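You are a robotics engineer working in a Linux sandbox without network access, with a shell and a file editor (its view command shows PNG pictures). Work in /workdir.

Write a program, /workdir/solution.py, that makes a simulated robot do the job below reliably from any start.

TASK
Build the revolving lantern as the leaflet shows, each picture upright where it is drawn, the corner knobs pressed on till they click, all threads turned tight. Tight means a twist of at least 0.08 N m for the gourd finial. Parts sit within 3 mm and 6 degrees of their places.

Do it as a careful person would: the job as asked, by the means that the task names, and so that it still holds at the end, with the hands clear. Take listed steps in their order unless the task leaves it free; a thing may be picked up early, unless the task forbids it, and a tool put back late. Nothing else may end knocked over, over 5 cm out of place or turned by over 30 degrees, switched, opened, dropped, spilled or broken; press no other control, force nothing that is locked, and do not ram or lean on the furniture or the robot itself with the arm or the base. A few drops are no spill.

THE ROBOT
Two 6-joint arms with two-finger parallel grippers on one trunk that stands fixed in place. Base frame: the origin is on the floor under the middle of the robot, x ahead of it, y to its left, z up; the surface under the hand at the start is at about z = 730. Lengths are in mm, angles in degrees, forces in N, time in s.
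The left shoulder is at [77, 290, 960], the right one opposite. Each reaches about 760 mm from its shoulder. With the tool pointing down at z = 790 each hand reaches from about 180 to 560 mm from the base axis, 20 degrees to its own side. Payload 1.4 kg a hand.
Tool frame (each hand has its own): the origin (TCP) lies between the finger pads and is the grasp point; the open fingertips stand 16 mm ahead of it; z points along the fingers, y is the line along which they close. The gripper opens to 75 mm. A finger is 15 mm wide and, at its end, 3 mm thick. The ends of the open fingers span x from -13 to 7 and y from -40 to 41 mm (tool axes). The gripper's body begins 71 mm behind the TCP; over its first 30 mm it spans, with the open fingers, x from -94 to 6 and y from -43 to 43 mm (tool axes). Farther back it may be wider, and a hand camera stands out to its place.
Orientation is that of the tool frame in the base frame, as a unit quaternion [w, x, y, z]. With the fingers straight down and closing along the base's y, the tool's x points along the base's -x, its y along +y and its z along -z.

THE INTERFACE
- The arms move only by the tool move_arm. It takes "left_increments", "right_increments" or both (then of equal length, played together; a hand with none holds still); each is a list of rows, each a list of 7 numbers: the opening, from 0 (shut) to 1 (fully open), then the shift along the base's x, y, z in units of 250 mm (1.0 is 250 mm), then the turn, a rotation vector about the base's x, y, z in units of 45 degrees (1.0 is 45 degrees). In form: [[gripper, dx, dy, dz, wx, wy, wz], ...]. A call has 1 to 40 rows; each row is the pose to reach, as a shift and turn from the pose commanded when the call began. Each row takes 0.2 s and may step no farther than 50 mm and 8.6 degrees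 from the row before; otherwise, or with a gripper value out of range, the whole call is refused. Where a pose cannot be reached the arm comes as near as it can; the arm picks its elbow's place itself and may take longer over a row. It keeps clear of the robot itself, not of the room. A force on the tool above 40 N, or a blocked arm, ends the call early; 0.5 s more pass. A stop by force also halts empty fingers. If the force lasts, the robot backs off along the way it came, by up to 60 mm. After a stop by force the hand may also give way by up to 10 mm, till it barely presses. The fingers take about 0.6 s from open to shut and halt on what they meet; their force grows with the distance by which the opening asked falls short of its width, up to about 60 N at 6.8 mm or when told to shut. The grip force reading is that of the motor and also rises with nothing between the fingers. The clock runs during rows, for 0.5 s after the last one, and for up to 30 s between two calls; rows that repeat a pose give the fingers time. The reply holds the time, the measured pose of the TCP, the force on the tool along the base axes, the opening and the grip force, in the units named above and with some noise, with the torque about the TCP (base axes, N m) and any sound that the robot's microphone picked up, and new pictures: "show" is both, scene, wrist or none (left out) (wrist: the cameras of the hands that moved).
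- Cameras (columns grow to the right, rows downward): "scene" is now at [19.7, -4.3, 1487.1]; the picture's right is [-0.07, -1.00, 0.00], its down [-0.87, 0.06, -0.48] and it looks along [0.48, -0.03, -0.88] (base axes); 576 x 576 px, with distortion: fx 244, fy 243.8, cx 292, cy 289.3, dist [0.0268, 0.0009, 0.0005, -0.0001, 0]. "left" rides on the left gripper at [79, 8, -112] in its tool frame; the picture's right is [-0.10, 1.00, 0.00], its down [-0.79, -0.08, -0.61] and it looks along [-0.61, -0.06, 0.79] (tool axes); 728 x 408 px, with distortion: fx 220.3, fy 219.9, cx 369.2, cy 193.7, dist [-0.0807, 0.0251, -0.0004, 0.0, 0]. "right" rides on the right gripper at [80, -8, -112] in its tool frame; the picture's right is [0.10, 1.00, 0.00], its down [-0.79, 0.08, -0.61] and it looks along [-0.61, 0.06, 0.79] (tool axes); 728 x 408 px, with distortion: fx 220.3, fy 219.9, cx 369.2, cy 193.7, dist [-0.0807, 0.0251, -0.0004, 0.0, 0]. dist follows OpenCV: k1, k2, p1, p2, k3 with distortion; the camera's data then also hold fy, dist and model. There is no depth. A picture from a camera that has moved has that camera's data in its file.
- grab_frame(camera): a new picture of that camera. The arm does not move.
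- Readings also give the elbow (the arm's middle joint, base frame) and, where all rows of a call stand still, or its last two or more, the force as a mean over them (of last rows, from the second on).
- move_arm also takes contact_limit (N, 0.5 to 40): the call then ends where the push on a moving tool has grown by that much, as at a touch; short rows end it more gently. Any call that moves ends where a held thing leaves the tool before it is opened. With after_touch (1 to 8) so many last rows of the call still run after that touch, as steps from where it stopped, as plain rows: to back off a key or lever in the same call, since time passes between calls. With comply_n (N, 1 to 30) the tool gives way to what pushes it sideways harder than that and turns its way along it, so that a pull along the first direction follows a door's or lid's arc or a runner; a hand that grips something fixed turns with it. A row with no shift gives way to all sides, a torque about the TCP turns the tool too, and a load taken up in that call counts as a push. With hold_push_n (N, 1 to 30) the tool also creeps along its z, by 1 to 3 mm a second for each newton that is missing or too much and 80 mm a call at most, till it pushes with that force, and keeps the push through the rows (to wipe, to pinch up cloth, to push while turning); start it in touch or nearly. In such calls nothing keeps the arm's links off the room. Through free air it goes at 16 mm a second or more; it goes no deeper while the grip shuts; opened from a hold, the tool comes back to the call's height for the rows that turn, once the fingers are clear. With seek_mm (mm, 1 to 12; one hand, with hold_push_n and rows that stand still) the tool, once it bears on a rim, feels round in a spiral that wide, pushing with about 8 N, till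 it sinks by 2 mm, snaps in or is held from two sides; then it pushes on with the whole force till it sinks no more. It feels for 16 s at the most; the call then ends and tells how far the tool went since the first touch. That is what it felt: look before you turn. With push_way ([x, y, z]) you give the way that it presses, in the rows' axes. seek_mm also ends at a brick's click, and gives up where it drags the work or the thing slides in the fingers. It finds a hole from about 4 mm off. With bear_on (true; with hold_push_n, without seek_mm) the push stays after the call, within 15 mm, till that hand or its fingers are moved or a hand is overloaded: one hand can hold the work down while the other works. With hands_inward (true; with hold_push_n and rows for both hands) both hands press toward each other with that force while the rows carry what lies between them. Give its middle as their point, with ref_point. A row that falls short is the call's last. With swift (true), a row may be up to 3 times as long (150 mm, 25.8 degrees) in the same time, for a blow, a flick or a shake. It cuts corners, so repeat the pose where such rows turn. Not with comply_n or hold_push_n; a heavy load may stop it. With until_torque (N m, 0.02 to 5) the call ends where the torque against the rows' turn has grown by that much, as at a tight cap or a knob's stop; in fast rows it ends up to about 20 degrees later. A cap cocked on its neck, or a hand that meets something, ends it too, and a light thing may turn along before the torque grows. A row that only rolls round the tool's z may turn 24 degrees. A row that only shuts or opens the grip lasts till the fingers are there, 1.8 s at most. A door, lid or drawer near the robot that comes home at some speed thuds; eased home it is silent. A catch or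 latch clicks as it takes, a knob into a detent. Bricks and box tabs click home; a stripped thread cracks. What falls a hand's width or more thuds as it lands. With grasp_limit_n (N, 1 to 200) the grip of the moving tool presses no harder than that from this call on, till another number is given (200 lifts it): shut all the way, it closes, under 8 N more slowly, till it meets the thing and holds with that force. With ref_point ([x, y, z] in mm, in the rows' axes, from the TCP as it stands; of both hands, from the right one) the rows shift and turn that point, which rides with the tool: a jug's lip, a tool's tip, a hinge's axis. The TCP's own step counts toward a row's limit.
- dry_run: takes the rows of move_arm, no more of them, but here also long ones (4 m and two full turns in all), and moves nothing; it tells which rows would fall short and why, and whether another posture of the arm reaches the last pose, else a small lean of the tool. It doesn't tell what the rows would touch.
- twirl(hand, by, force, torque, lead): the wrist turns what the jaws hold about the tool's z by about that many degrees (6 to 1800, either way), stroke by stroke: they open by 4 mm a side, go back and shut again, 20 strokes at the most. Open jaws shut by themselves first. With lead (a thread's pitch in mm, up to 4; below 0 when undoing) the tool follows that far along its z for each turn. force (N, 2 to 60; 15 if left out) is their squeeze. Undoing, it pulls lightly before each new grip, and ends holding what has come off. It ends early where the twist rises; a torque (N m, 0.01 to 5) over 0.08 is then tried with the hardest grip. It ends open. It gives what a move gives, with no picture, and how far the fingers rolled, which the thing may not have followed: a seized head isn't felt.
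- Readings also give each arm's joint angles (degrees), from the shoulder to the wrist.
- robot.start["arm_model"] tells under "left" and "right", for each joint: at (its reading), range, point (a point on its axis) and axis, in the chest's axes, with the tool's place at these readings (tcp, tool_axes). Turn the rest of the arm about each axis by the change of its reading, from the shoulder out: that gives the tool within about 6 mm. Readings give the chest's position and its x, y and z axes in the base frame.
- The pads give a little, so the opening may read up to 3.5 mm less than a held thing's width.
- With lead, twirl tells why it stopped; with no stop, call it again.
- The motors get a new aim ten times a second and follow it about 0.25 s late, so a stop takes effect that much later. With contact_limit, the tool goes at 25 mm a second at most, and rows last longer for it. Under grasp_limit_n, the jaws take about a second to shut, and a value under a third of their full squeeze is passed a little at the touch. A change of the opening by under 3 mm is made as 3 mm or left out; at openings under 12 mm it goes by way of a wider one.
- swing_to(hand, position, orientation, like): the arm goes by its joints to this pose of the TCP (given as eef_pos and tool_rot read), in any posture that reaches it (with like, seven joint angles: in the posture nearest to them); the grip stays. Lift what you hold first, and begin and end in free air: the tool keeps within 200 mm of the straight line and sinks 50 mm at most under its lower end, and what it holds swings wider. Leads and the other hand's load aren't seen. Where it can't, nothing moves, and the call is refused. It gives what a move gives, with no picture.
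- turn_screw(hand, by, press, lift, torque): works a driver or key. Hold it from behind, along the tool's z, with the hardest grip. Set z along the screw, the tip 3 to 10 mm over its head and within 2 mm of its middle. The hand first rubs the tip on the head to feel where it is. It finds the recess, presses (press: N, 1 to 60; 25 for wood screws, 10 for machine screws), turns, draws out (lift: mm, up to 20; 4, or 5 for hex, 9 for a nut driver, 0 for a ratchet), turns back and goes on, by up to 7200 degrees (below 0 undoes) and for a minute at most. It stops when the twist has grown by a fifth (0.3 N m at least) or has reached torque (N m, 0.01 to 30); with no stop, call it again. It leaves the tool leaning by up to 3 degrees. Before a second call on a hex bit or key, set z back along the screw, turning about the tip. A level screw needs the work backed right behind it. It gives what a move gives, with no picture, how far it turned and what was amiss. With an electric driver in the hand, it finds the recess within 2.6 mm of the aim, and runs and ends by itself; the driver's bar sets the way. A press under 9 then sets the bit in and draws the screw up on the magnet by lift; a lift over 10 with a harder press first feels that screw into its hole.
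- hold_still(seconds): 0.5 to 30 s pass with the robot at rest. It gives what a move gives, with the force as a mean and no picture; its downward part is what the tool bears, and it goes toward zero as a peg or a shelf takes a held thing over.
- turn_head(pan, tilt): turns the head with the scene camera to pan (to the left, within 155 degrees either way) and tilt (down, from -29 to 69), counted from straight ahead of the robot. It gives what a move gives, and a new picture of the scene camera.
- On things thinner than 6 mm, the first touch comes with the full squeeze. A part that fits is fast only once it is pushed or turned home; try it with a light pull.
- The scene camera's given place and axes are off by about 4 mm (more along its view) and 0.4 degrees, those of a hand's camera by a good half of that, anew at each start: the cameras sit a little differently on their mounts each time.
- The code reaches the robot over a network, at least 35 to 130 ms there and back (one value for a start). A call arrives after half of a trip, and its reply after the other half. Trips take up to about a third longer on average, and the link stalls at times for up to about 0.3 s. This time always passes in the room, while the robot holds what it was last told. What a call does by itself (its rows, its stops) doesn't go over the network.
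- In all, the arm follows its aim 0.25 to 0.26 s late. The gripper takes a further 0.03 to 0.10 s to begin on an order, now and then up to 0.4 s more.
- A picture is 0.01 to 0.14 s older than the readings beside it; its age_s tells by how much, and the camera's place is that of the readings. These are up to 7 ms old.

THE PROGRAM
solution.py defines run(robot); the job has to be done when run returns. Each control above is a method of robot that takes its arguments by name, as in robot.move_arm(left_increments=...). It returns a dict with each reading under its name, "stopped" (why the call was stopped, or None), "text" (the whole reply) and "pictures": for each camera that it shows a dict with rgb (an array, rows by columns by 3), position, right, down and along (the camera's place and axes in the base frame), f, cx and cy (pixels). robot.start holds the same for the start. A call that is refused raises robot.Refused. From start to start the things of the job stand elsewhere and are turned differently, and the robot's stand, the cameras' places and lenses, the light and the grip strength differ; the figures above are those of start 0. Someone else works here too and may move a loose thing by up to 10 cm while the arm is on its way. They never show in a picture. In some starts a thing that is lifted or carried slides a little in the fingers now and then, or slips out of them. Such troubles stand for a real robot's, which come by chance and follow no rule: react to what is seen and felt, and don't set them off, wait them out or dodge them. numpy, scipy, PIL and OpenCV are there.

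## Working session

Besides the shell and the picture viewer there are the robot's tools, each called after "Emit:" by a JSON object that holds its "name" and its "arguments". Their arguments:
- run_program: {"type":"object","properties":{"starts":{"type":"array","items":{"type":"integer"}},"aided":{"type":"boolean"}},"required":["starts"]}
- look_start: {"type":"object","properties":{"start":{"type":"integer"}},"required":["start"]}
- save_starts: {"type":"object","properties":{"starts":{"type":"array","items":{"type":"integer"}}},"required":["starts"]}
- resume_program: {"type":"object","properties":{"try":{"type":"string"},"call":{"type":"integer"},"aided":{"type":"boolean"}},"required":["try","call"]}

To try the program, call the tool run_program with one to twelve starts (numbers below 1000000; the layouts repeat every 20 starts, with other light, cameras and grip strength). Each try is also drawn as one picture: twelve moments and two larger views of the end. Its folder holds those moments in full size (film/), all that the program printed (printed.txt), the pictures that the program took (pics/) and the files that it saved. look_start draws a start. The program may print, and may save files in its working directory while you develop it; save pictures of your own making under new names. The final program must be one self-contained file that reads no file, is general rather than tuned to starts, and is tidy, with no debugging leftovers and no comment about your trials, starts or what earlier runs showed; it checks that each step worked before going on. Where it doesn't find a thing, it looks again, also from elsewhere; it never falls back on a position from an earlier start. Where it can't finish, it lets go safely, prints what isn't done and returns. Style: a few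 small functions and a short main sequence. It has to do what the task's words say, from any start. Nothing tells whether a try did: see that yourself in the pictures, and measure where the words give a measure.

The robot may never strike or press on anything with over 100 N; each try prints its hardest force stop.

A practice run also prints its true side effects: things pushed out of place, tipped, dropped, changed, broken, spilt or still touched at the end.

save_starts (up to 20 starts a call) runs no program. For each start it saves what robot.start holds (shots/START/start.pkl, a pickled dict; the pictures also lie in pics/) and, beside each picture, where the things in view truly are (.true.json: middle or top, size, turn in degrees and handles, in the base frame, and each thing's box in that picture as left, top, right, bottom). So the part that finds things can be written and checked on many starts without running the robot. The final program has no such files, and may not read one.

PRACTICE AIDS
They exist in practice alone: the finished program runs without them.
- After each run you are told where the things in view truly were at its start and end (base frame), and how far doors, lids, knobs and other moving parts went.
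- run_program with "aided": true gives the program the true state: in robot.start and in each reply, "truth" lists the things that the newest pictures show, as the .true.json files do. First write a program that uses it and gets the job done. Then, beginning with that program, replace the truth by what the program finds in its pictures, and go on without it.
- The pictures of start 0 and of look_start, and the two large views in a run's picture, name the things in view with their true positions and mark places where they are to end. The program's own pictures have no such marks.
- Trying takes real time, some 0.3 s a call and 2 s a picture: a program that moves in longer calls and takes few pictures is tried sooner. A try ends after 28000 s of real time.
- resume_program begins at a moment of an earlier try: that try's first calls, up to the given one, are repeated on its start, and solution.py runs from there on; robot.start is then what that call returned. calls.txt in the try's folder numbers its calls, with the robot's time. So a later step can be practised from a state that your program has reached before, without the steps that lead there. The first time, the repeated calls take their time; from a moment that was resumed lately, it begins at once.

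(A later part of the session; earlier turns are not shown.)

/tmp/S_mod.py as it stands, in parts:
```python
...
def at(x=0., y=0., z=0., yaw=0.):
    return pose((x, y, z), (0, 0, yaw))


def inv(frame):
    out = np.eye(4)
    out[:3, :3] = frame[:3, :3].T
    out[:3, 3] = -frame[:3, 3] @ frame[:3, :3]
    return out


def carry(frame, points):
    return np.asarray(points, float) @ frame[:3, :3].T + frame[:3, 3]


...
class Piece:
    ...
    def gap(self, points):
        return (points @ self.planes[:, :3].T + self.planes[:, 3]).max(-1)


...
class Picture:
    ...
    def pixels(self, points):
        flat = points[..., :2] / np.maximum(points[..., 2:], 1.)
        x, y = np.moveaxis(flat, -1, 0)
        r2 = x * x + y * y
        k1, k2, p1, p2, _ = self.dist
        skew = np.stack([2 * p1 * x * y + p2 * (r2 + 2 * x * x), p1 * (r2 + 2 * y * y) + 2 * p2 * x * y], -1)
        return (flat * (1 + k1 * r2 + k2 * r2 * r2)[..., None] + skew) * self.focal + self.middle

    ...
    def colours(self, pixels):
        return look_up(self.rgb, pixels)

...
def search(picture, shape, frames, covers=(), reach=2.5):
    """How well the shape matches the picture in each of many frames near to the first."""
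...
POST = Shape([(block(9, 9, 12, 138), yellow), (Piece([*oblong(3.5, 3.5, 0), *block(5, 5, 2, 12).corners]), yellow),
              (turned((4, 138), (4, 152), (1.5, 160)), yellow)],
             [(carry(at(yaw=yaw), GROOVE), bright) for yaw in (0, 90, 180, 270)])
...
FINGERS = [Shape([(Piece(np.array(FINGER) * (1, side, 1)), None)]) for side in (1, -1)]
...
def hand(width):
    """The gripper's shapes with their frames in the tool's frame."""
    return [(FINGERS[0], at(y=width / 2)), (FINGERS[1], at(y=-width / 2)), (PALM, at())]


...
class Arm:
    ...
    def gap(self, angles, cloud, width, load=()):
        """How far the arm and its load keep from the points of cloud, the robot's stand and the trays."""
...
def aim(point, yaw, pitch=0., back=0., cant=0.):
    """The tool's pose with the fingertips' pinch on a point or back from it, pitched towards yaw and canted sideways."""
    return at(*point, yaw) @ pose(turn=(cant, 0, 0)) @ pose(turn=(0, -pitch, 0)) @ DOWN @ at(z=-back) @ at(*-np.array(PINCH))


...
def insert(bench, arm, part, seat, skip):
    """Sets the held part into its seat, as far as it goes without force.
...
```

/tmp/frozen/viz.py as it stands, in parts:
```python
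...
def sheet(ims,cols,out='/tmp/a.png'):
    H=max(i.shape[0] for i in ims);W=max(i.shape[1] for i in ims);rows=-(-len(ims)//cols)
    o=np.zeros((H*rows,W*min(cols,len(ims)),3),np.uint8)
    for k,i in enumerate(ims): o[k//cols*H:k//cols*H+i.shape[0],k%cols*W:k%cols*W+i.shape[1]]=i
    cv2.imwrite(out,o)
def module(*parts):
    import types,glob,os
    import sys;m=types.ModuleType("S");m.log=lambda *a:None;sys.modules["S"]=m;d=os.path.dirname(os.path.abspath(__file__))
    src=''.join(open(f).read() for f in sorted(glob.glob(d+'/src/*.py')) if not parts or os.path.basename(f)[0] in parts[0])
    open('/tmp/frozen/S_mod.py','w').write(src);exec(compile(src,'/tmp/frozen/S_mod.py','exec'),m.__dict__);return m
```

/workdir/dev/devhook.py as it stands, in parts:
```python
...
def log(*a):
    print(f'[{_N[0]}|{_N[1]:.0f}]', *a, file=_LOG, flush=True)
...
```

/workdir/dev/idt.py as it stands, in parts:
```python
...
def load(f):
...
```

```bash
cd /workdir/dev; python3 cmp.py 040 73 panel hover,END,entered | awk '$2>493' | cut -c1-150; python3 cmp.py 040 72 panel hover,END,entered | awk '$2>481 && $2<537' | cut -c1-150;  python3 cmp.py 040 79 panel hover,END,entered | awk '$2>475' | cut -c1-150; python3 cmp.py 040 68 panel hover,END,entered | awk '$2>392' | cut -c1-150
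```

```text
73 512 lotus  hover est [  0.9   2.2 130. ] true [  0.1  -3.7 130. ] tilt 0 err [ 0.8  5.9 -0. ] ll.65 ll.71 li.43 ri.68 ll.80
73 515 lotus  hover est [ -0.9   0.4 129. ] true [  0.7   0.4 129. ] tilt 1 err [-1.6  0.   0. ] ll.71 ll.70 li.42 ri.65 ll.80 ll.80
73 518 lotus  hover est [ -0.2  -0.1 134. ] true [ -0.2  -0.7 134. ] tilt 0 err [0.  0.6 0. ] ll.73 ll.72 li.43 ri.67 ll.80 ll.81
73 522 lotus  entered est [  1.1  -1.5 115.9] true [ -0.4   1.3 116. ] tilt 0 err [ 1.6 -2.8 -0.1] ll.74 ll.79 li.46 ri.71 ll.83
73 525 lotus  END est [ 8.1 -4.2  9.8] true [-1.4  1.2  8. ] tilt 0 err [ 9.5 -5.3  1.8] ll.00 ll.00 li.50 ri.30
73 530 lotus  END est [ -1.6   0.4 113.2] true [  2.7  -0.2 114. ] tilt 0 err [-4.3  0.6 -0.8] ll.74 ll.75 li.46 ri.64 ll.73 ll.73
73 535 lotus  END est [ -0.3  -1.4 116.9] true [  1.5   1.6 117. ] tilt 1 err [-1.8 -3.  -0.1] ll.72 ll.83 li.49 ri.68 ll.81 ll.81
73 540 lotus  END est [  0.8  -0.3 118.7] true [ -0.4   0.4 119. ] tilt 1 err [ 1.1 -0.7 -0.3] ll.73 ll.79 li.43 ri.68 ll.82
73 545 lotus  END est [  0.4  -0.6 116.5] true [ -0.4   0.4 117. ] tilt 0 err [ 0.8 -1.  -0.5] ll.72 ll.73 li.45 ri.69 ll.82
73 549 lotus  END est [  2.2  -8.3 128.2] true [ -3.2   7.1 126. ] tilt 1 err [  5.5 -15.4   2.2] ll.72 ll.71 li.53 ri.51 ll.78 ll.78
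73 552 lotus  END est [  1.8  -2.5 130.1] true [ -5.3  -0.2 126. ] tilt 1 err [ 7.1 -2.3  4.1] ll.68 ll.74 li.50 ri.50 ll.81 ll.80
73 556 lotus  entered est [  1.3  -1.9 112.3] true [ -4.5   0.9 110. ] tilt 1 err [ 5.7 -2.8  2.3] ll.69 ll.80 li.46 ri.50 ll.88 ll.88
73 559 lotus  END est [ 9.9 -5.  10.5] true [-2.5  1.2  7. ] tilt 1 err [12.4 -6.1  3.5] ll.00 ll.00 li.50 ri.24
73 564 lotus  entered est [ -2.    2.5 111.2] true [  2.7  -0.2 112. ] tilt 1 err [-4.8  2.7 -0.8] ll.68 ll.73 li.49 ri.57 ll.83 ll.83
73 567 lotus  END est [ 6.7 -1.8  8.2] true [2.6 0.8 7. ] tilt 1 err [ 4.1 -2.6  1.2] ll.00 ll.00 li.48 ri.30
73 572 lotus  END est [ -5.3   1.9 111.2] true [  4.8  -1.  110. ] tilt 3 err [-10.2   2.8   1.2] ll.65 ll.77 li.53 ri.68 ll.79 ll.79
73 577 lotus  entered est [ -3.4  -1.6 120.2] true [ -3.7   3.  115. ] tilt 2 err [ 0.3 -4.6  5.2] ll.70 ll.80 li.48 ri.53 ll.78 ll.78
73 579 lotus  END est [  3.5  -3.1 118.9] true [ -3.6   2.  115. ] tilt 2 err [ 7.1 -5.1  3.9] ll.68 ll.82 li.47 ri.54 ll.80 ll.80
73 583 lotus  END est [ 10.6  -3.7 125. ] true [-11.    5.1 125. ] tilt 2 err [21.7 -8.9 -0. ] ll.63 ll.74 li.37 ri.58 ll.85
73 586 lotus  END est [  0.1  -9.  127.7] true [ -2.3   8.2 126. ] tilt 1 err [  2.5 -17.2   1.7] ll.75 ll.76 li.53 ri.64 ll.80 ll.80
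73 590 lotus  entered est [  2.    0.2 113.2] true [ -4.5   0.9 112. ] tilt 1 err [ 6.5 -0.7  1.2] ll.80 ll.82 li.44 ri.64 ll.77 ll.78
73 593 lotus  END est [11.8 -5.5  8.9] true [-2.6  2.1  7. ] tilt 1 err [14.3 -7.7  1.9] ll.00 ll.00 li.47 ri.27
73 601 lotus  hover est [  0.5   0.7 134.4] true [ -1.3  -0.6 134. ] tilt 0 err [1.7 1.3 0.4] ll.74 ll.76 li.39 ri.64 ll.80 ll.81
73 605 lotus  entered est [  0.9  -0.1 115.4] true [ -1.4   0.4 115. ] tilt 0 err [ 2.3 -0.5  0.4] ll.76 ll.80 li.40 ri.67 ll.81
73 608 lotus  END est [1.1 0.2 2.4] true [-1.3 -0.6  2. ] tilt 0 err [2.4 0.8 0.4] ll.00 ll.00 li.68 ri.73 ll.84
72 497 star p hover est [ -1.2   0.5 130.3] true [ -0.6   0.2 130. ] tilt 0 err [-0.7  0.2  0.3] ll.79 ll.81 li.75 ri.74 ll.87
72 500 star p hover est [ -0.3  -0.1 130.4] true [  0.4   0.4 130. ] tilt 0 err [-0.7 -0.5  0.4] ll.79 ll.74 li.73 ri.73 ll.91
72 503 star p END est [  0.1  -2.  128.7] true [ -0.3  -1.7 126. ] tilt 1 err [ 0.4 -0.3  2.7] ll.77 ll.82 li.76 ri.63 ll.91
72 506 star p END est [  0.1  -7.7 126.1] true [  0.3  -6.7 125. ] tilt 1 err [-0.1 -1.   1.1] ll.84 li.60 ri.58 ll.95
72 509 star p END est [ -2.   -4.4 125.6] true [ -1.1  -3.8 125. ] tilt 1 err [-0.9 -0.6  0.6] ll.75 ll.82 li.68 ri.57 ll.91
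72 512 star p END est [  2.2  -2.4 128.2] true [  1.6  -1.5 126. ] tilt 1 err [ 0.5 -0.9  2.2] ll.84 li.77 ri.66 ll.92
72 515 star p END est [ -2.2  -4.5 126.1] true [ -1.1  -3.8 125. ] tilt 1 err [-1.1 -0.6  1.1] ll.75 ll.82 li.62 ri.61 ll.91
72 518 star p END est [  1.6  -2.1 125. ] true [  1.6  -1.5 125. ] tilt 0 err [-0.  -0.6  0. ] ll.80 ll.74 li.77 ri.73 ll.89
72 521 star p END est [ -0.5  -1.4 128.3] true [ -0.5  -0.8 126. ] tilt 1 err [-0.  -0.6  2.3] ll.82 li.75 ri.68 ll.90
72 524 star p END est [ -1.9  -6.4 126.2] true [ -1.   -4.8 125. ] tilt 1 err [-0.9 -1.6  1.2] ll.77 ll.77 li.59 ri.61 ll.89
72 528 star p entered est [  2.    1.3 111.9] true [  2.3   1.6 112. ] tilt 0 err [-0.3 -0.3 -0.1] ll.77 ll.77 li.76 ri.73 ll.91
72 531 star p END est [1.8 2.6 2.9] true [1.3 1.5 1. ] tilt 1 err [0.5 1.2 1.9] ll.00 ll.00 li.65 ri.71 ll.34 ll.39
79 494 lotus  hover est [  0.6   1.1 133.2] true [  1.2   0.7 132. ] tilt 0 err [-0.6  0.3  1.2] ll.60 ll.70 li.57 ri.67 ll.83
79 497 lotus  END est [  0.    0.5 124.4] true [  0.2   0.6 124. ] tilt 0 err [-0.2 -0.   0.4] ll.65 ll.64 li.57 ri.67 ll.87
79 500 lotus  END est [  0.5  -1.1 128.1] true [  1.4  -0.3 126. ] tilt 1 err [-0.8 -0.9  2.1] ll.60 ll.61 li.62 ri.65 ll.81
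79 503 lotus  END est [  5.3  -2.7 126.4] true [  5.6  -1.8 126. ] tilt 1 err [-0.3 -0.9  0.4] ll.62 ll.64 li.43 ri.55 ll.86
79 506 lotus  END est [  0.8  -0.7 128.4] true [  2.2   0.8 126. ] tilt 1 err [-1.4 -1.5  2.4] ll.70 ll.57 li.59 ri.58 ll.81
79 509 lotus  END est [  0.3  -2.1 128. ] true [  2.3  -0.2 126. ] tilt 1 err [-2.  -1.9  2. ] ll.61 ll.63 li.62 ri.65 ll.81
79 512 lotus  END est [  7.5  -2.1 127.2] true [  7.4  -0.5 126. ] tilt 1 err [ 0.  -1.5  1.2] ll.64 ll.65 li.44 ri.52 ll.85 ll.84
79 515 lotus  END est [  0.6  -2.7 128. ] true [  0.4  -0.4 126. ] tilt 1 err [ 0.2 -2.3  2. ] ll.67 ll.70 li.61 ri.61 ll.81
79 519 lotus  entered est [ -1.5   1.2 108.8] true [ -0.8   0.5 109. ] tilt 1 err [-0.7  0.8 -0.2] ll.67 ll.72 li.52 ri.60 ll.89
79 537 lotus  hover est [ -0.5   0.2 133.8] true [  0.2   0.6 133. ] tilt 0 err [-0.8 -0.4  0.8] ll.60 ll.71 li.55 ri.65 ll.83
79 540 lotus  END est [  0.6  -1.3 128.8] true [  1.2   0.7 126. ] tilt 1 err [-0.7 -2.   2.8] ll.57 ll.64 li.62 ri.66 ll.82
79 543 lotus  END est [  6.2  -1.9 127.7] true [  6.3   0.3 126. ] tilt 1 err [-0.1 -2.2  1.7] ll.66 ll.64 li.49 ri.51 ll.85 ll.85
79 547 lotus  entered est [ -0.3  -1.6 112.9] true [  0.4  -0.4 112. ] tilt 0 err [-0.7 -1.2  0.9] ll.69 ll.71 li.57 ri.67 ll.86
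79 550 lotus  END est [ 1.  -0.4  1.4] true [0.2 0.6 0. ] tilt 0 err [ 0.8 -1.   1.4] ll.00 ll.00 li.61 ri.72 ll.88
68 408 carp p hover est [  0.7   0.1 133.2] true [ -0.2  -0.6 133. ] tilt 0 err [0.9 0.6 0.2] ll.39 ll.40 li.69 ri.77 ll.82
68 411 carp p END est [  1.3   1.1 128. ] true [  1.6   0.6 126. ] tilt 1 err [-0.3  0.4  2. ] ll.36 ll.38 li.71 ri.76 ll.72 ll.73
68 414 carp p END est [  1.6   0.1 129.3] true [  2.6   0.8 126. ] tilt 0 err [-1.  -0.6  3.3] ll.33 ll.33 li.62 ri.67 ll.68 ll.71
68 417 carp p END est [  2.   -0.7 131. ] true [  5.6   1.1 126. ] tilt 0 err [-3.6 -1.8  5. ] ll.32 ll.38 li.55 ri.44 ll.68 ll.67
68 421 carp p entered est [  3.2  -1.  109.1] true [  3.7  -0.1 107. ] tilt 2 err [-0.5 -0.9  2.1] ll.33 ll.37 li.72 ri.73 ll.92 ll.89
68 439 carp p hover est [ -0.4  -0.1 133.3] true [ -0.4   0.4 133. ] tilt 0 err [-0.  -0.5  0.3] ll.40 ll.40 li.68 ri.77 ll.90
68 442 carp p END est [ -0.9   0.3 123.5] true [  0.6   0.5 126. ] tilt 1 err [-1.5 -0.2 -2.5] ll.33 ll.33 li.66 ri.38
68 446 carp p entered est [  2.1   0.3 114.2] true [  2.7  -0.2 112. ] tilt 0 err [-0.7  0.5  2.2] ll.36 ll.35 li.74 ri.66 ll.94
68 449 carp p END est [ 6.5 -2.4 13.3] true [ 0.8 -0.5  6. ] tilt 1 err [ 5.7 -1.9  7.3] ll.00 ll.00 li.42 ri.34
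68 453 carp p END est [ -1.1  -5.8 127.9] true [  1.2  -4.6 126. ] tilt 1 err [-2.3 -1.2  1.9] ll.38 ll.39 li.66 ri.48 ll.90
68 456 carp p END est [ -0.2   2.7 127.3] true [  2.4   3.6 126. ] tilt 0 err [-2.5 -0.9  1.3] ll.41 ll.41 li.68 ri.63 ll.95
68 459 carp p END est [  0.8  -0.5 127.4] true [  3.7   0.7 126. ] tilt 1 err [-2.8 -1.2  1.4] ll.37 ll.46 li.65 ri.50 ll.91
68 462 carp p END est [ 10.8  -1.2 127.1] true [ 10.7   0.5 126. ] tilt 1 err [ 0.  -1.6  1.1] ll.47 ll.44 li.54 ri.68 ll.95
68 465 carp p END est [ -0.5   1.6 126.5] true [  0.5   2.4 126. ] tilt 1 err [-0.9 -0.8  0.5] ll.43 ll.38 li.66 ri.58 ll.95
68 469 carp p entered est [  0.8  -0.2 114.5] true [  1.8  -0.5 114. ] tilt 0 err [-1.   0.3  0.5] ll.50 ll.38 li.72 ri.76 ll.92
68 472 carp p END est [-1.8 -0.1 -0.8] true [-0.2 -0.7  0. ] tilt 0 err [-1.6  0.6 -0.8] ll.00 ll.00 li.65 ri.73 ll.70 ll.76
68 496 star p hover est [ -3.8  -0.2 127.1] true [ -2.6  -1.  126. ] tilt 1 err [-1.2  0.8  1.1] ll.80 ll.77 li.75 ri.71 ll.85
68 499 star p hover est [ -2.3   1.1 129.7] true [ -1.7   0.1 129. ] tilt 1 err [-0.6  1.   0.7] ll.83 li.78 ri.70 ll.85
68 502 star p hover est [ -1.4  -1.3 131.8] true [ -0.6  -0.8 131. ] tilt 1 err [-0.8 -0.5  0.8] ll.78 ll.77 li.73 ri.73 ll.87
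68 505 star p END est [ -0.2  -1.6 128.5] true [ -0.5  -1.8 126. ] tilt 0 err [0.3 0.2 2.5] ll.81 li.76 ri.56 ll.85
68 508 star p END est [ -1.4  -9.5 124.9] true [  0.9  -5.7 124. ] tilt 2 err [-2.3 -3.8  0.9] ll.75 ll.77 li.55 ri.41
68 511 star p END est [  1.4   0.6 128.4] true [  1.5  -1.6 126. ] tilt 1 err [-0.1  2.2  2.4] ll.79 ll.82 li.73 ri.63 ll.81
68 514 star p END est [  1.3  -2.4 124.6] true [  0.7  -3.7 124. ] tilt 1 err [0.6 1.3 0.6] ll.79 ll.79 li.72 ri.59 ll.90 ll.89
68 517 star p END est [ -3.3  -4.5 125.2] true [ -1.2  -4.9 125. ] tilt 1 err [-2.2  0.4  0.2] ll.77 ll.80 li.61 ri.43 ll.86
68 521 star p entered est [  0.7  -0.6 112.8] true [  2.5  -1.5 113. ] tilt 1 err [-1.8  0.9 -0.2] ll.75 ll.76 li.72 ri.65 ll.84
68 524 star p END est [1.3 1.7 3.8] true [ 0.4 -0.7  4. ] tilt 1 err [ 0.9  2.4 -0.2] ll.00 ll.00 li.61 ri.65 ll.54 ll.68
68 548 lotus  hover est [ -2.8  -1.1 130.2] true [ -3.5  -2.7 130. ] tilt 1 err [0.6 1.6 0.2] ll.60 ll.60 li.64 ri.73 ll.73 ll.75
68 551 lotus  hover est [ -2.8   1.6 131.2] true [ -3.8   0.3 131. ] tilt 0 err [1.  1.3 0.2] ll.57 ll.59 li.62 ri.74 ll.79 ll.78
68 554 lotus  hover est [ -1.3  -2.6 133.3] true [ -1.4  -3.5 133. ] tilt 0 err [0.1 0.9 0.3] ll.55 ll.63 li.64 ri.78 ll.72 ll.73
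68 558 lotus  entered est [  0.3  -0.8 113.9] true [  0.5  -2.3 113. ] tilt 0 err [-0.3  1.5  0.9] ll.58 ll.67 li.61 ri.72 ll.78 ll.80
68 561 lotus  END est [-0.8  0.2  6.7] true [-0.7 -0.4  6. ] tilt 0 err [-0.1  0.6  0.7] ll.00 ll.00 li.76 ri.71 ll.83
68 564 lotus  END est [1.2 0.6 3.7] true [ 0.3 -0.3  3. ] tilt 0 err [0.9 0.9 0.7] ll.00 ll.00 li.72 ri.70 ll.86
```

```bash
cd /workdir/dev; python3 - <<'E'
import pickle
for s,lo,hi in ((73,518,530),(79,517,526),(68,419,428),(68,439,452)):
  T=pickle.load(open(f'/workdir/runs/040_start{s}/truth.pkl','rb'))
  for c,t,tr in T:
    if lo<=c<=hi:
        print(s,c,[(x['centre'],x['tilt'],x['yaw']) for x in tr if 'base' in x['name']],[x['tilt'] for x in tr if 'post' in x['name']])
E
python3 tf.py 040_start73 524,525 1; cp /tmp/a.png /tmp/b.png; python3 tf.py 040_start79 521,522 1; python3 -c "
import cv2,numpy as np
cv2.imwrite('/tmp/a.png',np.vstack([cv2.imread('/tmp/b.png'),cv2.imread('/tmp/a.png')]))"
```

```text
73 518 [([391.0, -43.0, 742.0], 0, -96.0)] [0, 0, 0, 0]
73 521 [([391.0, -43.0, 742.0], 0, -96.0)] [0, 1, 0, 0]
73 522 [([391.0, -43.0, 742.0], 0, -96.0)] [0, 1, 0, 0]
73 524 [([391.0, -43.0, 742.0], 0, -96.0)] [5, 4, 4, 3]
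73 525 [([391.0, -43.0, 742.0], 0, -96.0)] [5, 4, 4, 3]
73 529 [([391.0, -43.0, 742.0], 0, -97.0)] [0, 1, 0, 0]
73 530 [([391.0, -43.0, 742.0], 0, -97.0)] [0, 1, 0, 0]
79 518 [([349.0, -60.0, 742.0], 0, 83.0)] [1, 1, 0, 0]
79 519 [([349.0, -60.0, 742.0], 0, 83.0)] [1, 1, 0, 0]
79 521 [([349.0, -60.0, 742.0], 0, 83.0)] [5, 5, 4, 4]
79 522 [([349.0, -60.0, 742.0], 0, 83.0)] [5, 5, 4, 4]
79 526 [([348.0, -60.0, 742.0], 0, 83.0)] [0, 0, 0, 0]
68 420 [([349.0, -65.0, 742.0], 0, 83.0)] [0, 0, 1, 0]
68 421 [([349.0, -65.0, 742.0], 0, 83.0)] [0, 0, 1, 0]
68 423 [([349.0, -65.0, 742.0], 0, 83.0)] [0, 4, 6, 4]
68 424 [([349.0, -65.0, 742.0], 0, 83.0)] [0, 4, 6, 5]
68 428 [([348.0, -65.0, 742.0], 0, 83.0)] [0, 0, 0, 0]
68 439 [([348.0, -65.0, 742.0], 0, 83.0)] [0, 0, 0, 0]
68 441 [([348.0, -65.0, 742.0], 0, 83.0)] [0, 2, 0, 2]
68 442 [([348.0, -65.0, 742.0], 0, 83.0)] [0, 2, 0, 3]
68 445 [([348.0, -65.0, 742.0], 0, 83.0)] [0, 0, 2, 0]
68 446 [([348.0, -65.0, 742.0], 0, 83.0)] [0, 0, 2, 0]
68 448 [([348.0, -65.0, 742.0], 0, 83.0)] [0, 3, 5, 4]
68 449 [([348.0, -65.0, 742.0], 0, 83.0)] [0, 3, 6, 4]
68 452 [([347.0, -65.0, 742.0], 0, 84.0)] [0, 1, 0, 2]
```

View /tmp/a.png

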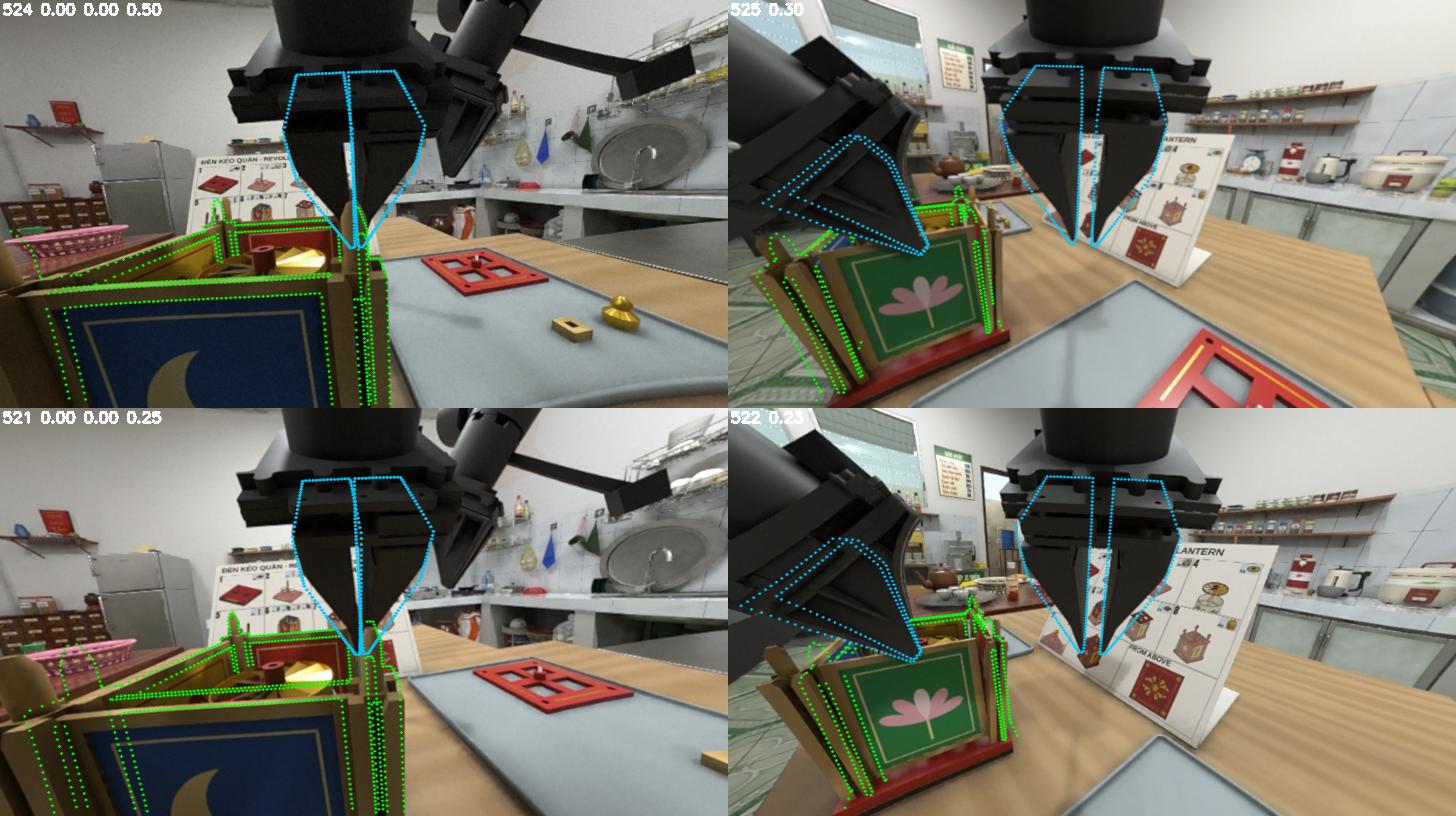

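```bash
cd /workdir/dev; cat > tp.py <<'E'
import pickle,re,glob,sys,numpy as np
rows=[]
for d in sorted(sum((glob.glob(f'/workdir/runs/{r}_start*') for r in sys.argv[1:]),[])):
    T=pickle.load(open(d+'/truth.pkl','rb'));name=''
    for l in open(d+'/log.txt'):
        m=re.match(r'\[(\d+)\|\d+\] (.*)',l)
        if not m: continue
        c,t=int(m[1]),m[2]
        if t.startswith('====='): name=t[6:]
        if 'panel' not in name: continue
        if t.startswith('plan'): w=t.replace('[',' ').replace(']',' ').split();plan=(int(w[3]),round(float(w[4])),int(w[1]))
        if t.startswith('lower') and '-3' in t.split(']')[0].split()[-1]: lag=np.array(re.findall(r'\[([^]]*)\]',t)[1].split(),float)
        if t.startswith('END'):
            est=np.array(re.search(r'\[([^]]*)\]',t)[1].split(),float)
            if est[2]<30:
                tilt=[x['tilt'] for cc,_,tr in T if c-1<=cc<=c for x in tr if 'post' in x['name'] and x['foot_top_z'][0]>739]
                z=[x['foot_top_z'][0]-754 for cc,_,tr in T if c-1<=cc<=c for x in tr if name in x['name']]
                rows.append((plan,d[-11:],name[:4],max(tilt,default=-1),z[-1:] ))
for p in sorted(set(r[0][:2] for r in rows)):
    R=[r for r in rows if r[0][:2]==p];print(p,len(R),' '.join(f"{r[2][0]}{r[3]}/{r[4][0] if r[4] else -9:.0f}" for r in R))
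E
python3 tp.py 039 040
```

```text
(23, 10) 1 m0/0
(30, -23) 18 m0/0 c0/0 m0/0 m5/6 m0/0 c0/0 c6/6 c0/0 m0/0 c0/0 m0/0 c0/0 m0/0 c0/0 c0/0 m0/0 m0/0 c0/1
(30, -3) 2 c0/0 m0/0
(37, -4) 1 c0/0
(44, -5) 12 l0/0 s0/0 l1/6 l0/3 l5/7 l5/7 l5/6 l5/6 l1/2 l0/2 l1/3 l0/0
(44, 7) 8 s0/0 l0/0 s1/4 s1/1 l0/0 s0/0 s0/0 s0/1
(50, -6) 2 s0/0 s1/0
(50, 6) 2 l0/1 s1/0
(57, 6) 1 l0/0
```

```bash
cd /workdir/dev; python3 - <<'E'
import viz,numpy as np
S=viz.module('abcdefgh')
cloud=np.vstack([S.carry(S.at(x,0,-12),S.POST.cloud) for x in(-60,60)]+[[(-60,0,148)]])
for p,a in ((23,12),(30,-20),(30,0),(37,-20),(37,0),(37,12),(44,0),(44,12),(50,0),(50,12),(57,12),(57,24),(50,24)):
    g=S.aim((a,0,113),0,p);out=[]
    for h in (0,6,12):
        t=S.at(z=h)@g;out.append([round(float(pc.gap(S.carry(S.inv(t@f),cloud)).min())) for sh,f in [*S.hand(15),(S.HOUSING,S.at())] for pc in sh.pieces][1:])
    print(p,a,g[:3,3].round(),out, S.carry(S.inv(g),(-60,0,148)).round())
E
grep -h "plan" ../runs/040_start68/log.txt | sed -n 10,16p | cut -c1-150;  python3 - <<'E'
import cv2,glob,pickle,sys
sys.path.insert(0,'/workdir/dev')
import viz,fits,numpy as np
S=viz.module('abcdefgh');ims=[]
for run,c in (('040_start73',525),('040_start79',522),('040_start68',424),('040_start68',449)):
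    f=[f for f in fits.load(S,run) if f['call']==c][0];im=cv2.rotate(cv2.imread(f['file']),cv2.ROTATE_180);im=(255*(im/255)**.6).astype('u1');ims.append(cv2.resize(im[40:340,:330] if '68' not in run else im[40:340,:],None,fx=1.9 if '68' not in run else .95,fy=1.9 if '68' not in run else .95,interpolation=cv2.INTER_CUBIC))
viz.sheet(ims,2)
E
```

```text
23 12 [ 10.   0. 122.] [[28, 47, 50], [29, 49, 55], [30, 52, 61]] [ 55.   0. -51.]
30 -20 [-23.   0. 122.] [[12, 26, 65], [15, 31, 70], [18, 36, 75]] [ 19.   0. -41.]
30 0 [ -3.   0. 122.] [[29, 29, 53], [32, 32, 58], [35, 35, 62]] [ 36.   0. -51.]
37 -20 [-24.   0. 121.] [[6, 24, 64], [9, 29, 69], [13, 34, 73]] [ 13.   0. -43.]
37 0 [ -4.   0. 121.] [[21, 21, 50], [25, 25, 54], [29, 29, 59]] [ 29.   0. -55.]
37 12 [  8.   0. 121.] [[30, 31, 42], [30, 35, 46], [30, 38, 50]] [ 38.   0. -62.]
44 0 [ -5.   0. 121.] [[13, 13, 49], [18, 18, 52], [22, 22, 56]] [ 21.   0. -58.]
44 12 [  7.   0. 121.] [[22, 22, 39], [26, 26, 43], [28, 30, 47]] [ 29.   0. -66.]
50 0 [ -6.   0. 120.] [[6, 8, 48], [11, 11, 51], [16, 16, 54]] [ 14.   0. -59.]
50 12 [  6.   0. 120.] [[14, 14, 38], [19, 19, 41], [23, 23, 44]] [ 21.   0. -69.]
57 12 [  6.   0. 120.] [[6, 5, 37], [10, 10, 40], [15, 15, 42]] [ 12.   0. -70.]
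57 24 [ 18.   0. 120.] [[11, 11, 26], [16, 16, 29], [17, 21, 31]] [ 18.   0. -81.]
50 24 [ 18.   0. 120.] [[17, 22, 28], [17, 26, 31], [17, 31, 34]] [ 29.   0. -78.]
[329|645] plan 3 pitch 20 [ -1.2    0.   117.14] yaws 0 -90 [ 27.48  18.93 110.34  28.65 100.1   24.45] cant 0
[361|712] plan 100 pitch 23 [ 10.32   0.   122.07] yaws 90 -90 [ 22.7   -7.85 141.13  64.16 106.87 110.28] cant 14
[394|788] plan 18 pitch 30 [-22.77   0.   121.79] yaws -92 0 [ -2.21  18.67 110.33  49.26  61.28 -96.55] cant 0
[480|1007] plan 53 pitch 44 [  7.19   0.   120.86] yaws -90 -90 [  -5.53   -0.95  138.79   51.12   48.67 -100.3 ] cant 7
[532|1120] plan 37 pitch 44 [ -4.81   0.   120.86] yaws -92 0 [  -7.24    8.83  127.61   48.19   48.03 -104.5 ] cant 0
[573|1222] plan 3 pitch 0 [ 2.  0. 26.] yaws 0 90 [-29.49  43.07  96.09  36.89  91.43 -28.43] cant 0
[604|1288] plan 157 pitch 10 [ 3.53  0.   20.52] yaws 33 30 [ 44.41  22.31 137.93  17.07  81.12  75.75] cant 0
```

View /tmp/a.png

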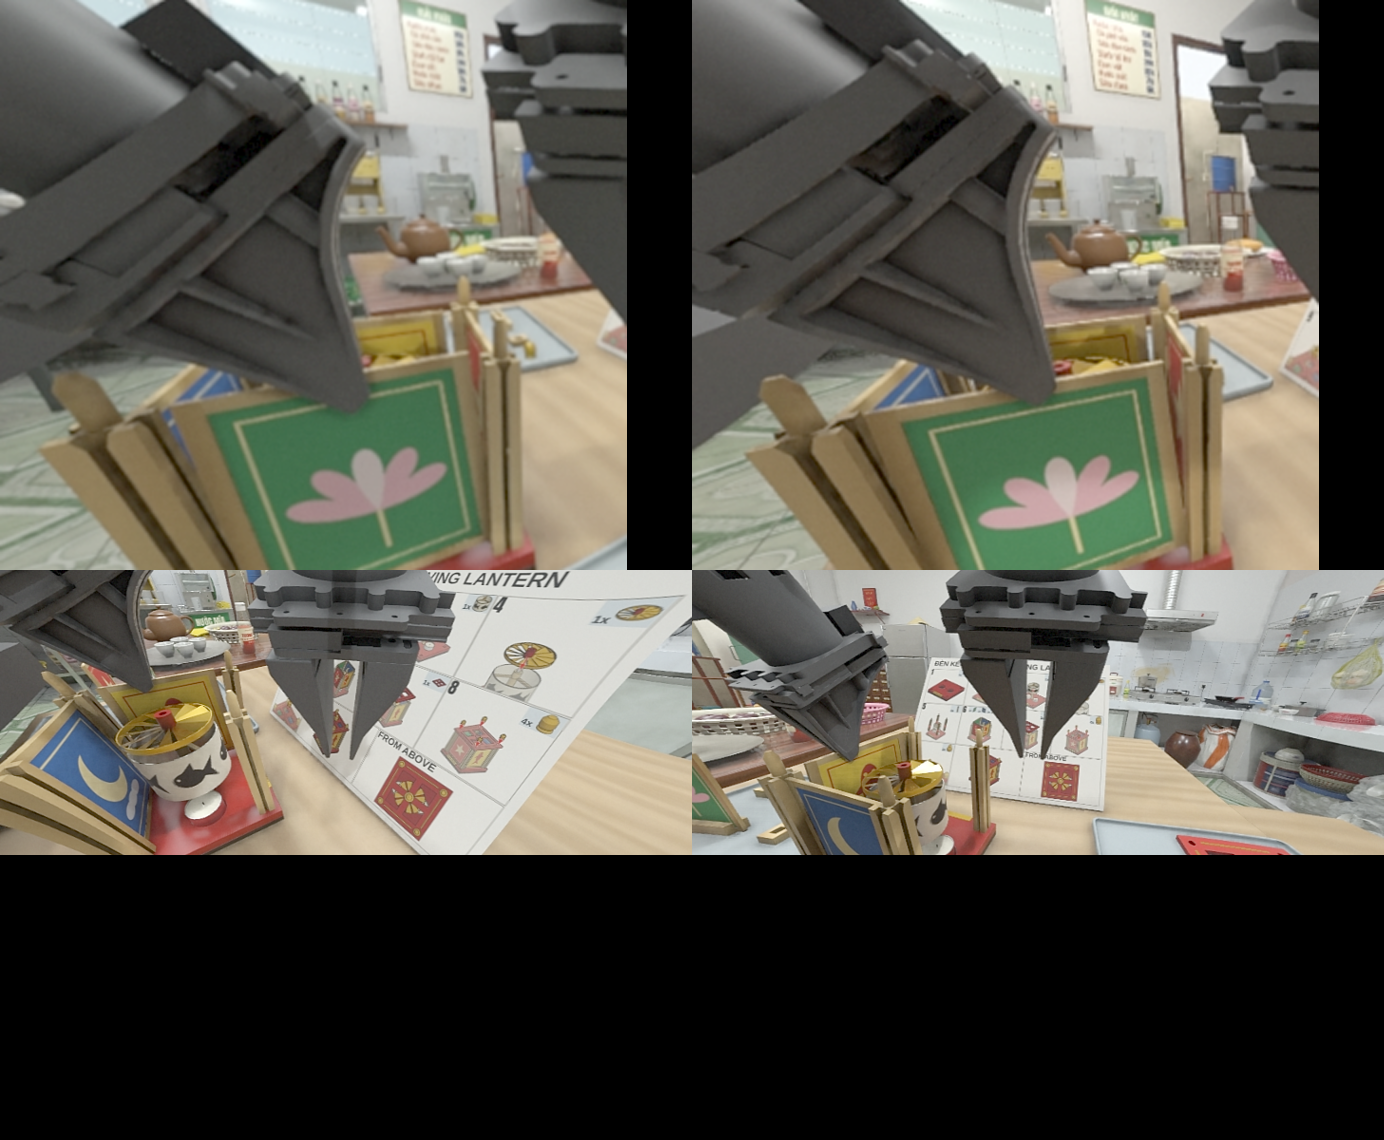

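```bash
cd /workdir/dev; cat > tg.py <<'E'
import cv2,sys,viz,fits,numpy as np
S=viz.module('abcdefgh');ims=[];sc=3
for a in sys.argv[1:]:
    run,c=a.split(':');f=[f for f in fits.load(S,run) if f['call']==int(c)][0];P=fits.pic(S,f)
    tool=[fr for n,fr in f['covers'] if n=='HOUSING'][0]
    X,Z=np.meshgrid(np.arange(-40,140,1/sc),np.arange(-200,30,1/sc));pts=np.stack([X,0*X,Z],-1)
    im=(255*(P.colours(P.pixels(S.carry(tool,pts)))[:,:,::-1].clip(0,255)/255)**.6).astype('u1').copy()
    for x in range(-40,140,20): im[::5,(x+40)*sc]=(0,255,255);cv2.putText(im,str(x),((x+40)*sc,10),0,.35,(0,255,255))
    for z in range(-200,30,20): im[(z+200)*sc,::5]=(0,255,255);cv2.putText(im,str(z),(0,(z+200)*sc),0,.35,(0,255,255))
    for sh in (S.HOUSING,S.PALM,S.FINGERS[0]):
        h=cv2.convexHull((((sh.pieces[0].corners[:,[0,2]]+(40,200))*sc)).astype('i4'));cv2.polylines(im,[h],True,(255,100,0),1)
    cv2.putText(im,a+str(S.inv(tool)[:3,3].round()),(30,30),0,.45,(255,255,255));ims.append(im)
viz.sheet(ims,3)
E
python3 tg.py 040_start73:525 040_start79:522 040_start68:424
```

```text
(no output)
```

View /tmp/a.png

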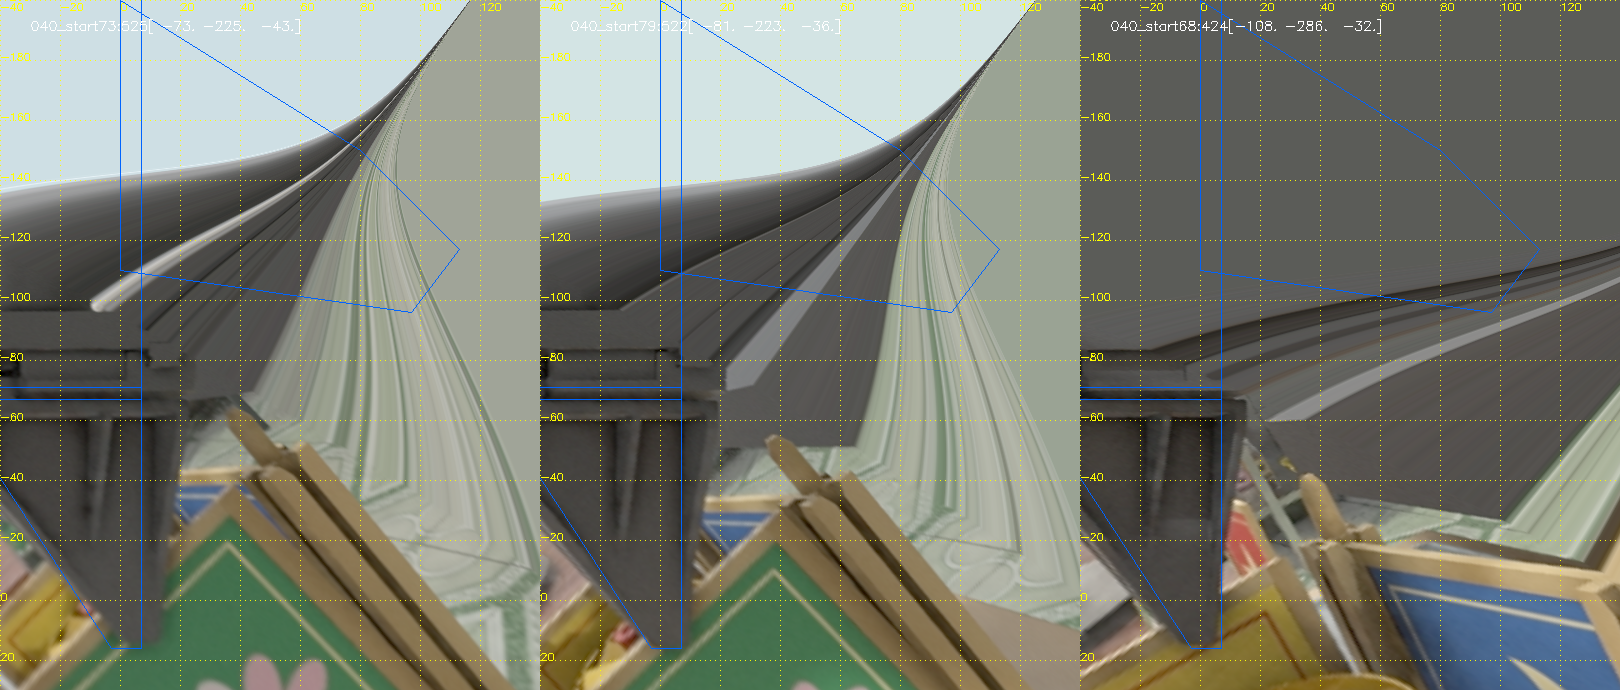

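```bash
cd /workdir/dev; for f in ../runs/040_start*/log.txt; do awk '/=====/{k=$NF; first=1} /\] END/{ if(first) print k, $3; first=0}' $f; done | sort | uniq -c | tr '\n' ';'; echo; grep -h "swing" ../runs/040_start*/log.txt | awk '{print $4}' | sort -n | uniq -c | tr '\n' ';'; echo;  for s in 63 72 73 75 76 78 79; do grep "twist" ../runs/040_start$s/log.txt | tail -5 | awk '{printf "%s ", $4}'; grep -c snap ../runs/040_start$s/log.txt; grep "finial [0-9-]" ../runs/040_start$s/log.txt | awk '{printf "%s ", $3}'; echo; done; grep -h "press" ../runs/040_start*/log.txt | awk '{print $3}' | sort -n | uniq -c | tr '\n' ';'; grep -h TEXT ../runs/040_start*/log.txt | grep -v "dry_run\|snap\|joints allow" | sed 's/^[^ ]* *//' | cut -c1-100 | sort | uniq -c | sort -rn | head
```

```text
      9 candle False;     11 candle True;     10 drum True;      2 finial False;      7 finial True;      8 knob False;     28 knob True;      4 panel False;     36 panel True;     40 post True;      1 roof False;      9 roof True;     10 spindle True;     10 wheel True;
      3 stops;      1 6;      2 7;      1 8;     34 9;     16 10;     16 11;      3 12;      8 13;     14 14;      8 15;      5 16;     13 17;     44 18;     11 19;     11 20;     26 21;    870 22;
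0.1 0.07 0.21 0.25 0.29 4
finial 6.3 6.0 6.1 4.8 4.0 3.5 3.0 2.7 2.4 1.8 1.0 0.9 
0.07 0.1 0.2 0.23 0.27 4
finial 6.7 5.9 5.5 5.1 4.6 4.1 3.6 3.3 2.6 2.2 1.8 1.2 
0.09 0.07 0.21 0.3 0.23 4
finial 6.4 6.4 5.6 5.2 4.3 3.9 3.0 2.6 2.2 2.0 1.2 1.0 
0.06 0.09 0.19 0.23 0.24 4
finial 6.6 5.8 5.3 5.6 4.8 4.4 3.8 3.3 2.9 2.4 1.9 1.2 
0.13 0.22 0.25 0.17 0.28 4
finial 6.7 6.3 5.4 4.8 4.2 3.7 3.2 3.0 2.6 1.5 1.1 0.8 0.5 
0.06 0.16 0.26 0.22 0.18 4
finial 6.3 5.8 5.1 4.9 4.2 3.7 3.1 3.0 2.4 2.0 1.6 1.1 
0.06 0.09 0.24 0.19 0.23 4
finial 6.7 6.1 5.6 5.1 4.3 4.0 3.4 3.0 2.5 2.1 1.5 0.9 
     36 11;     36 15;     24 19;      2 23;      1 27;      1 31;    127 TEXT move_arm stops so far: 2
      2 TEXT swing_to stops so far: 2
      1 TEXT swing_to stops so far: 1
      1 TEXT move_arm stops so far: 1 | stopped in row 6 (left hand): the arm was blocked; the commanded pos
      1 TEXT move_arm heard: thud
```

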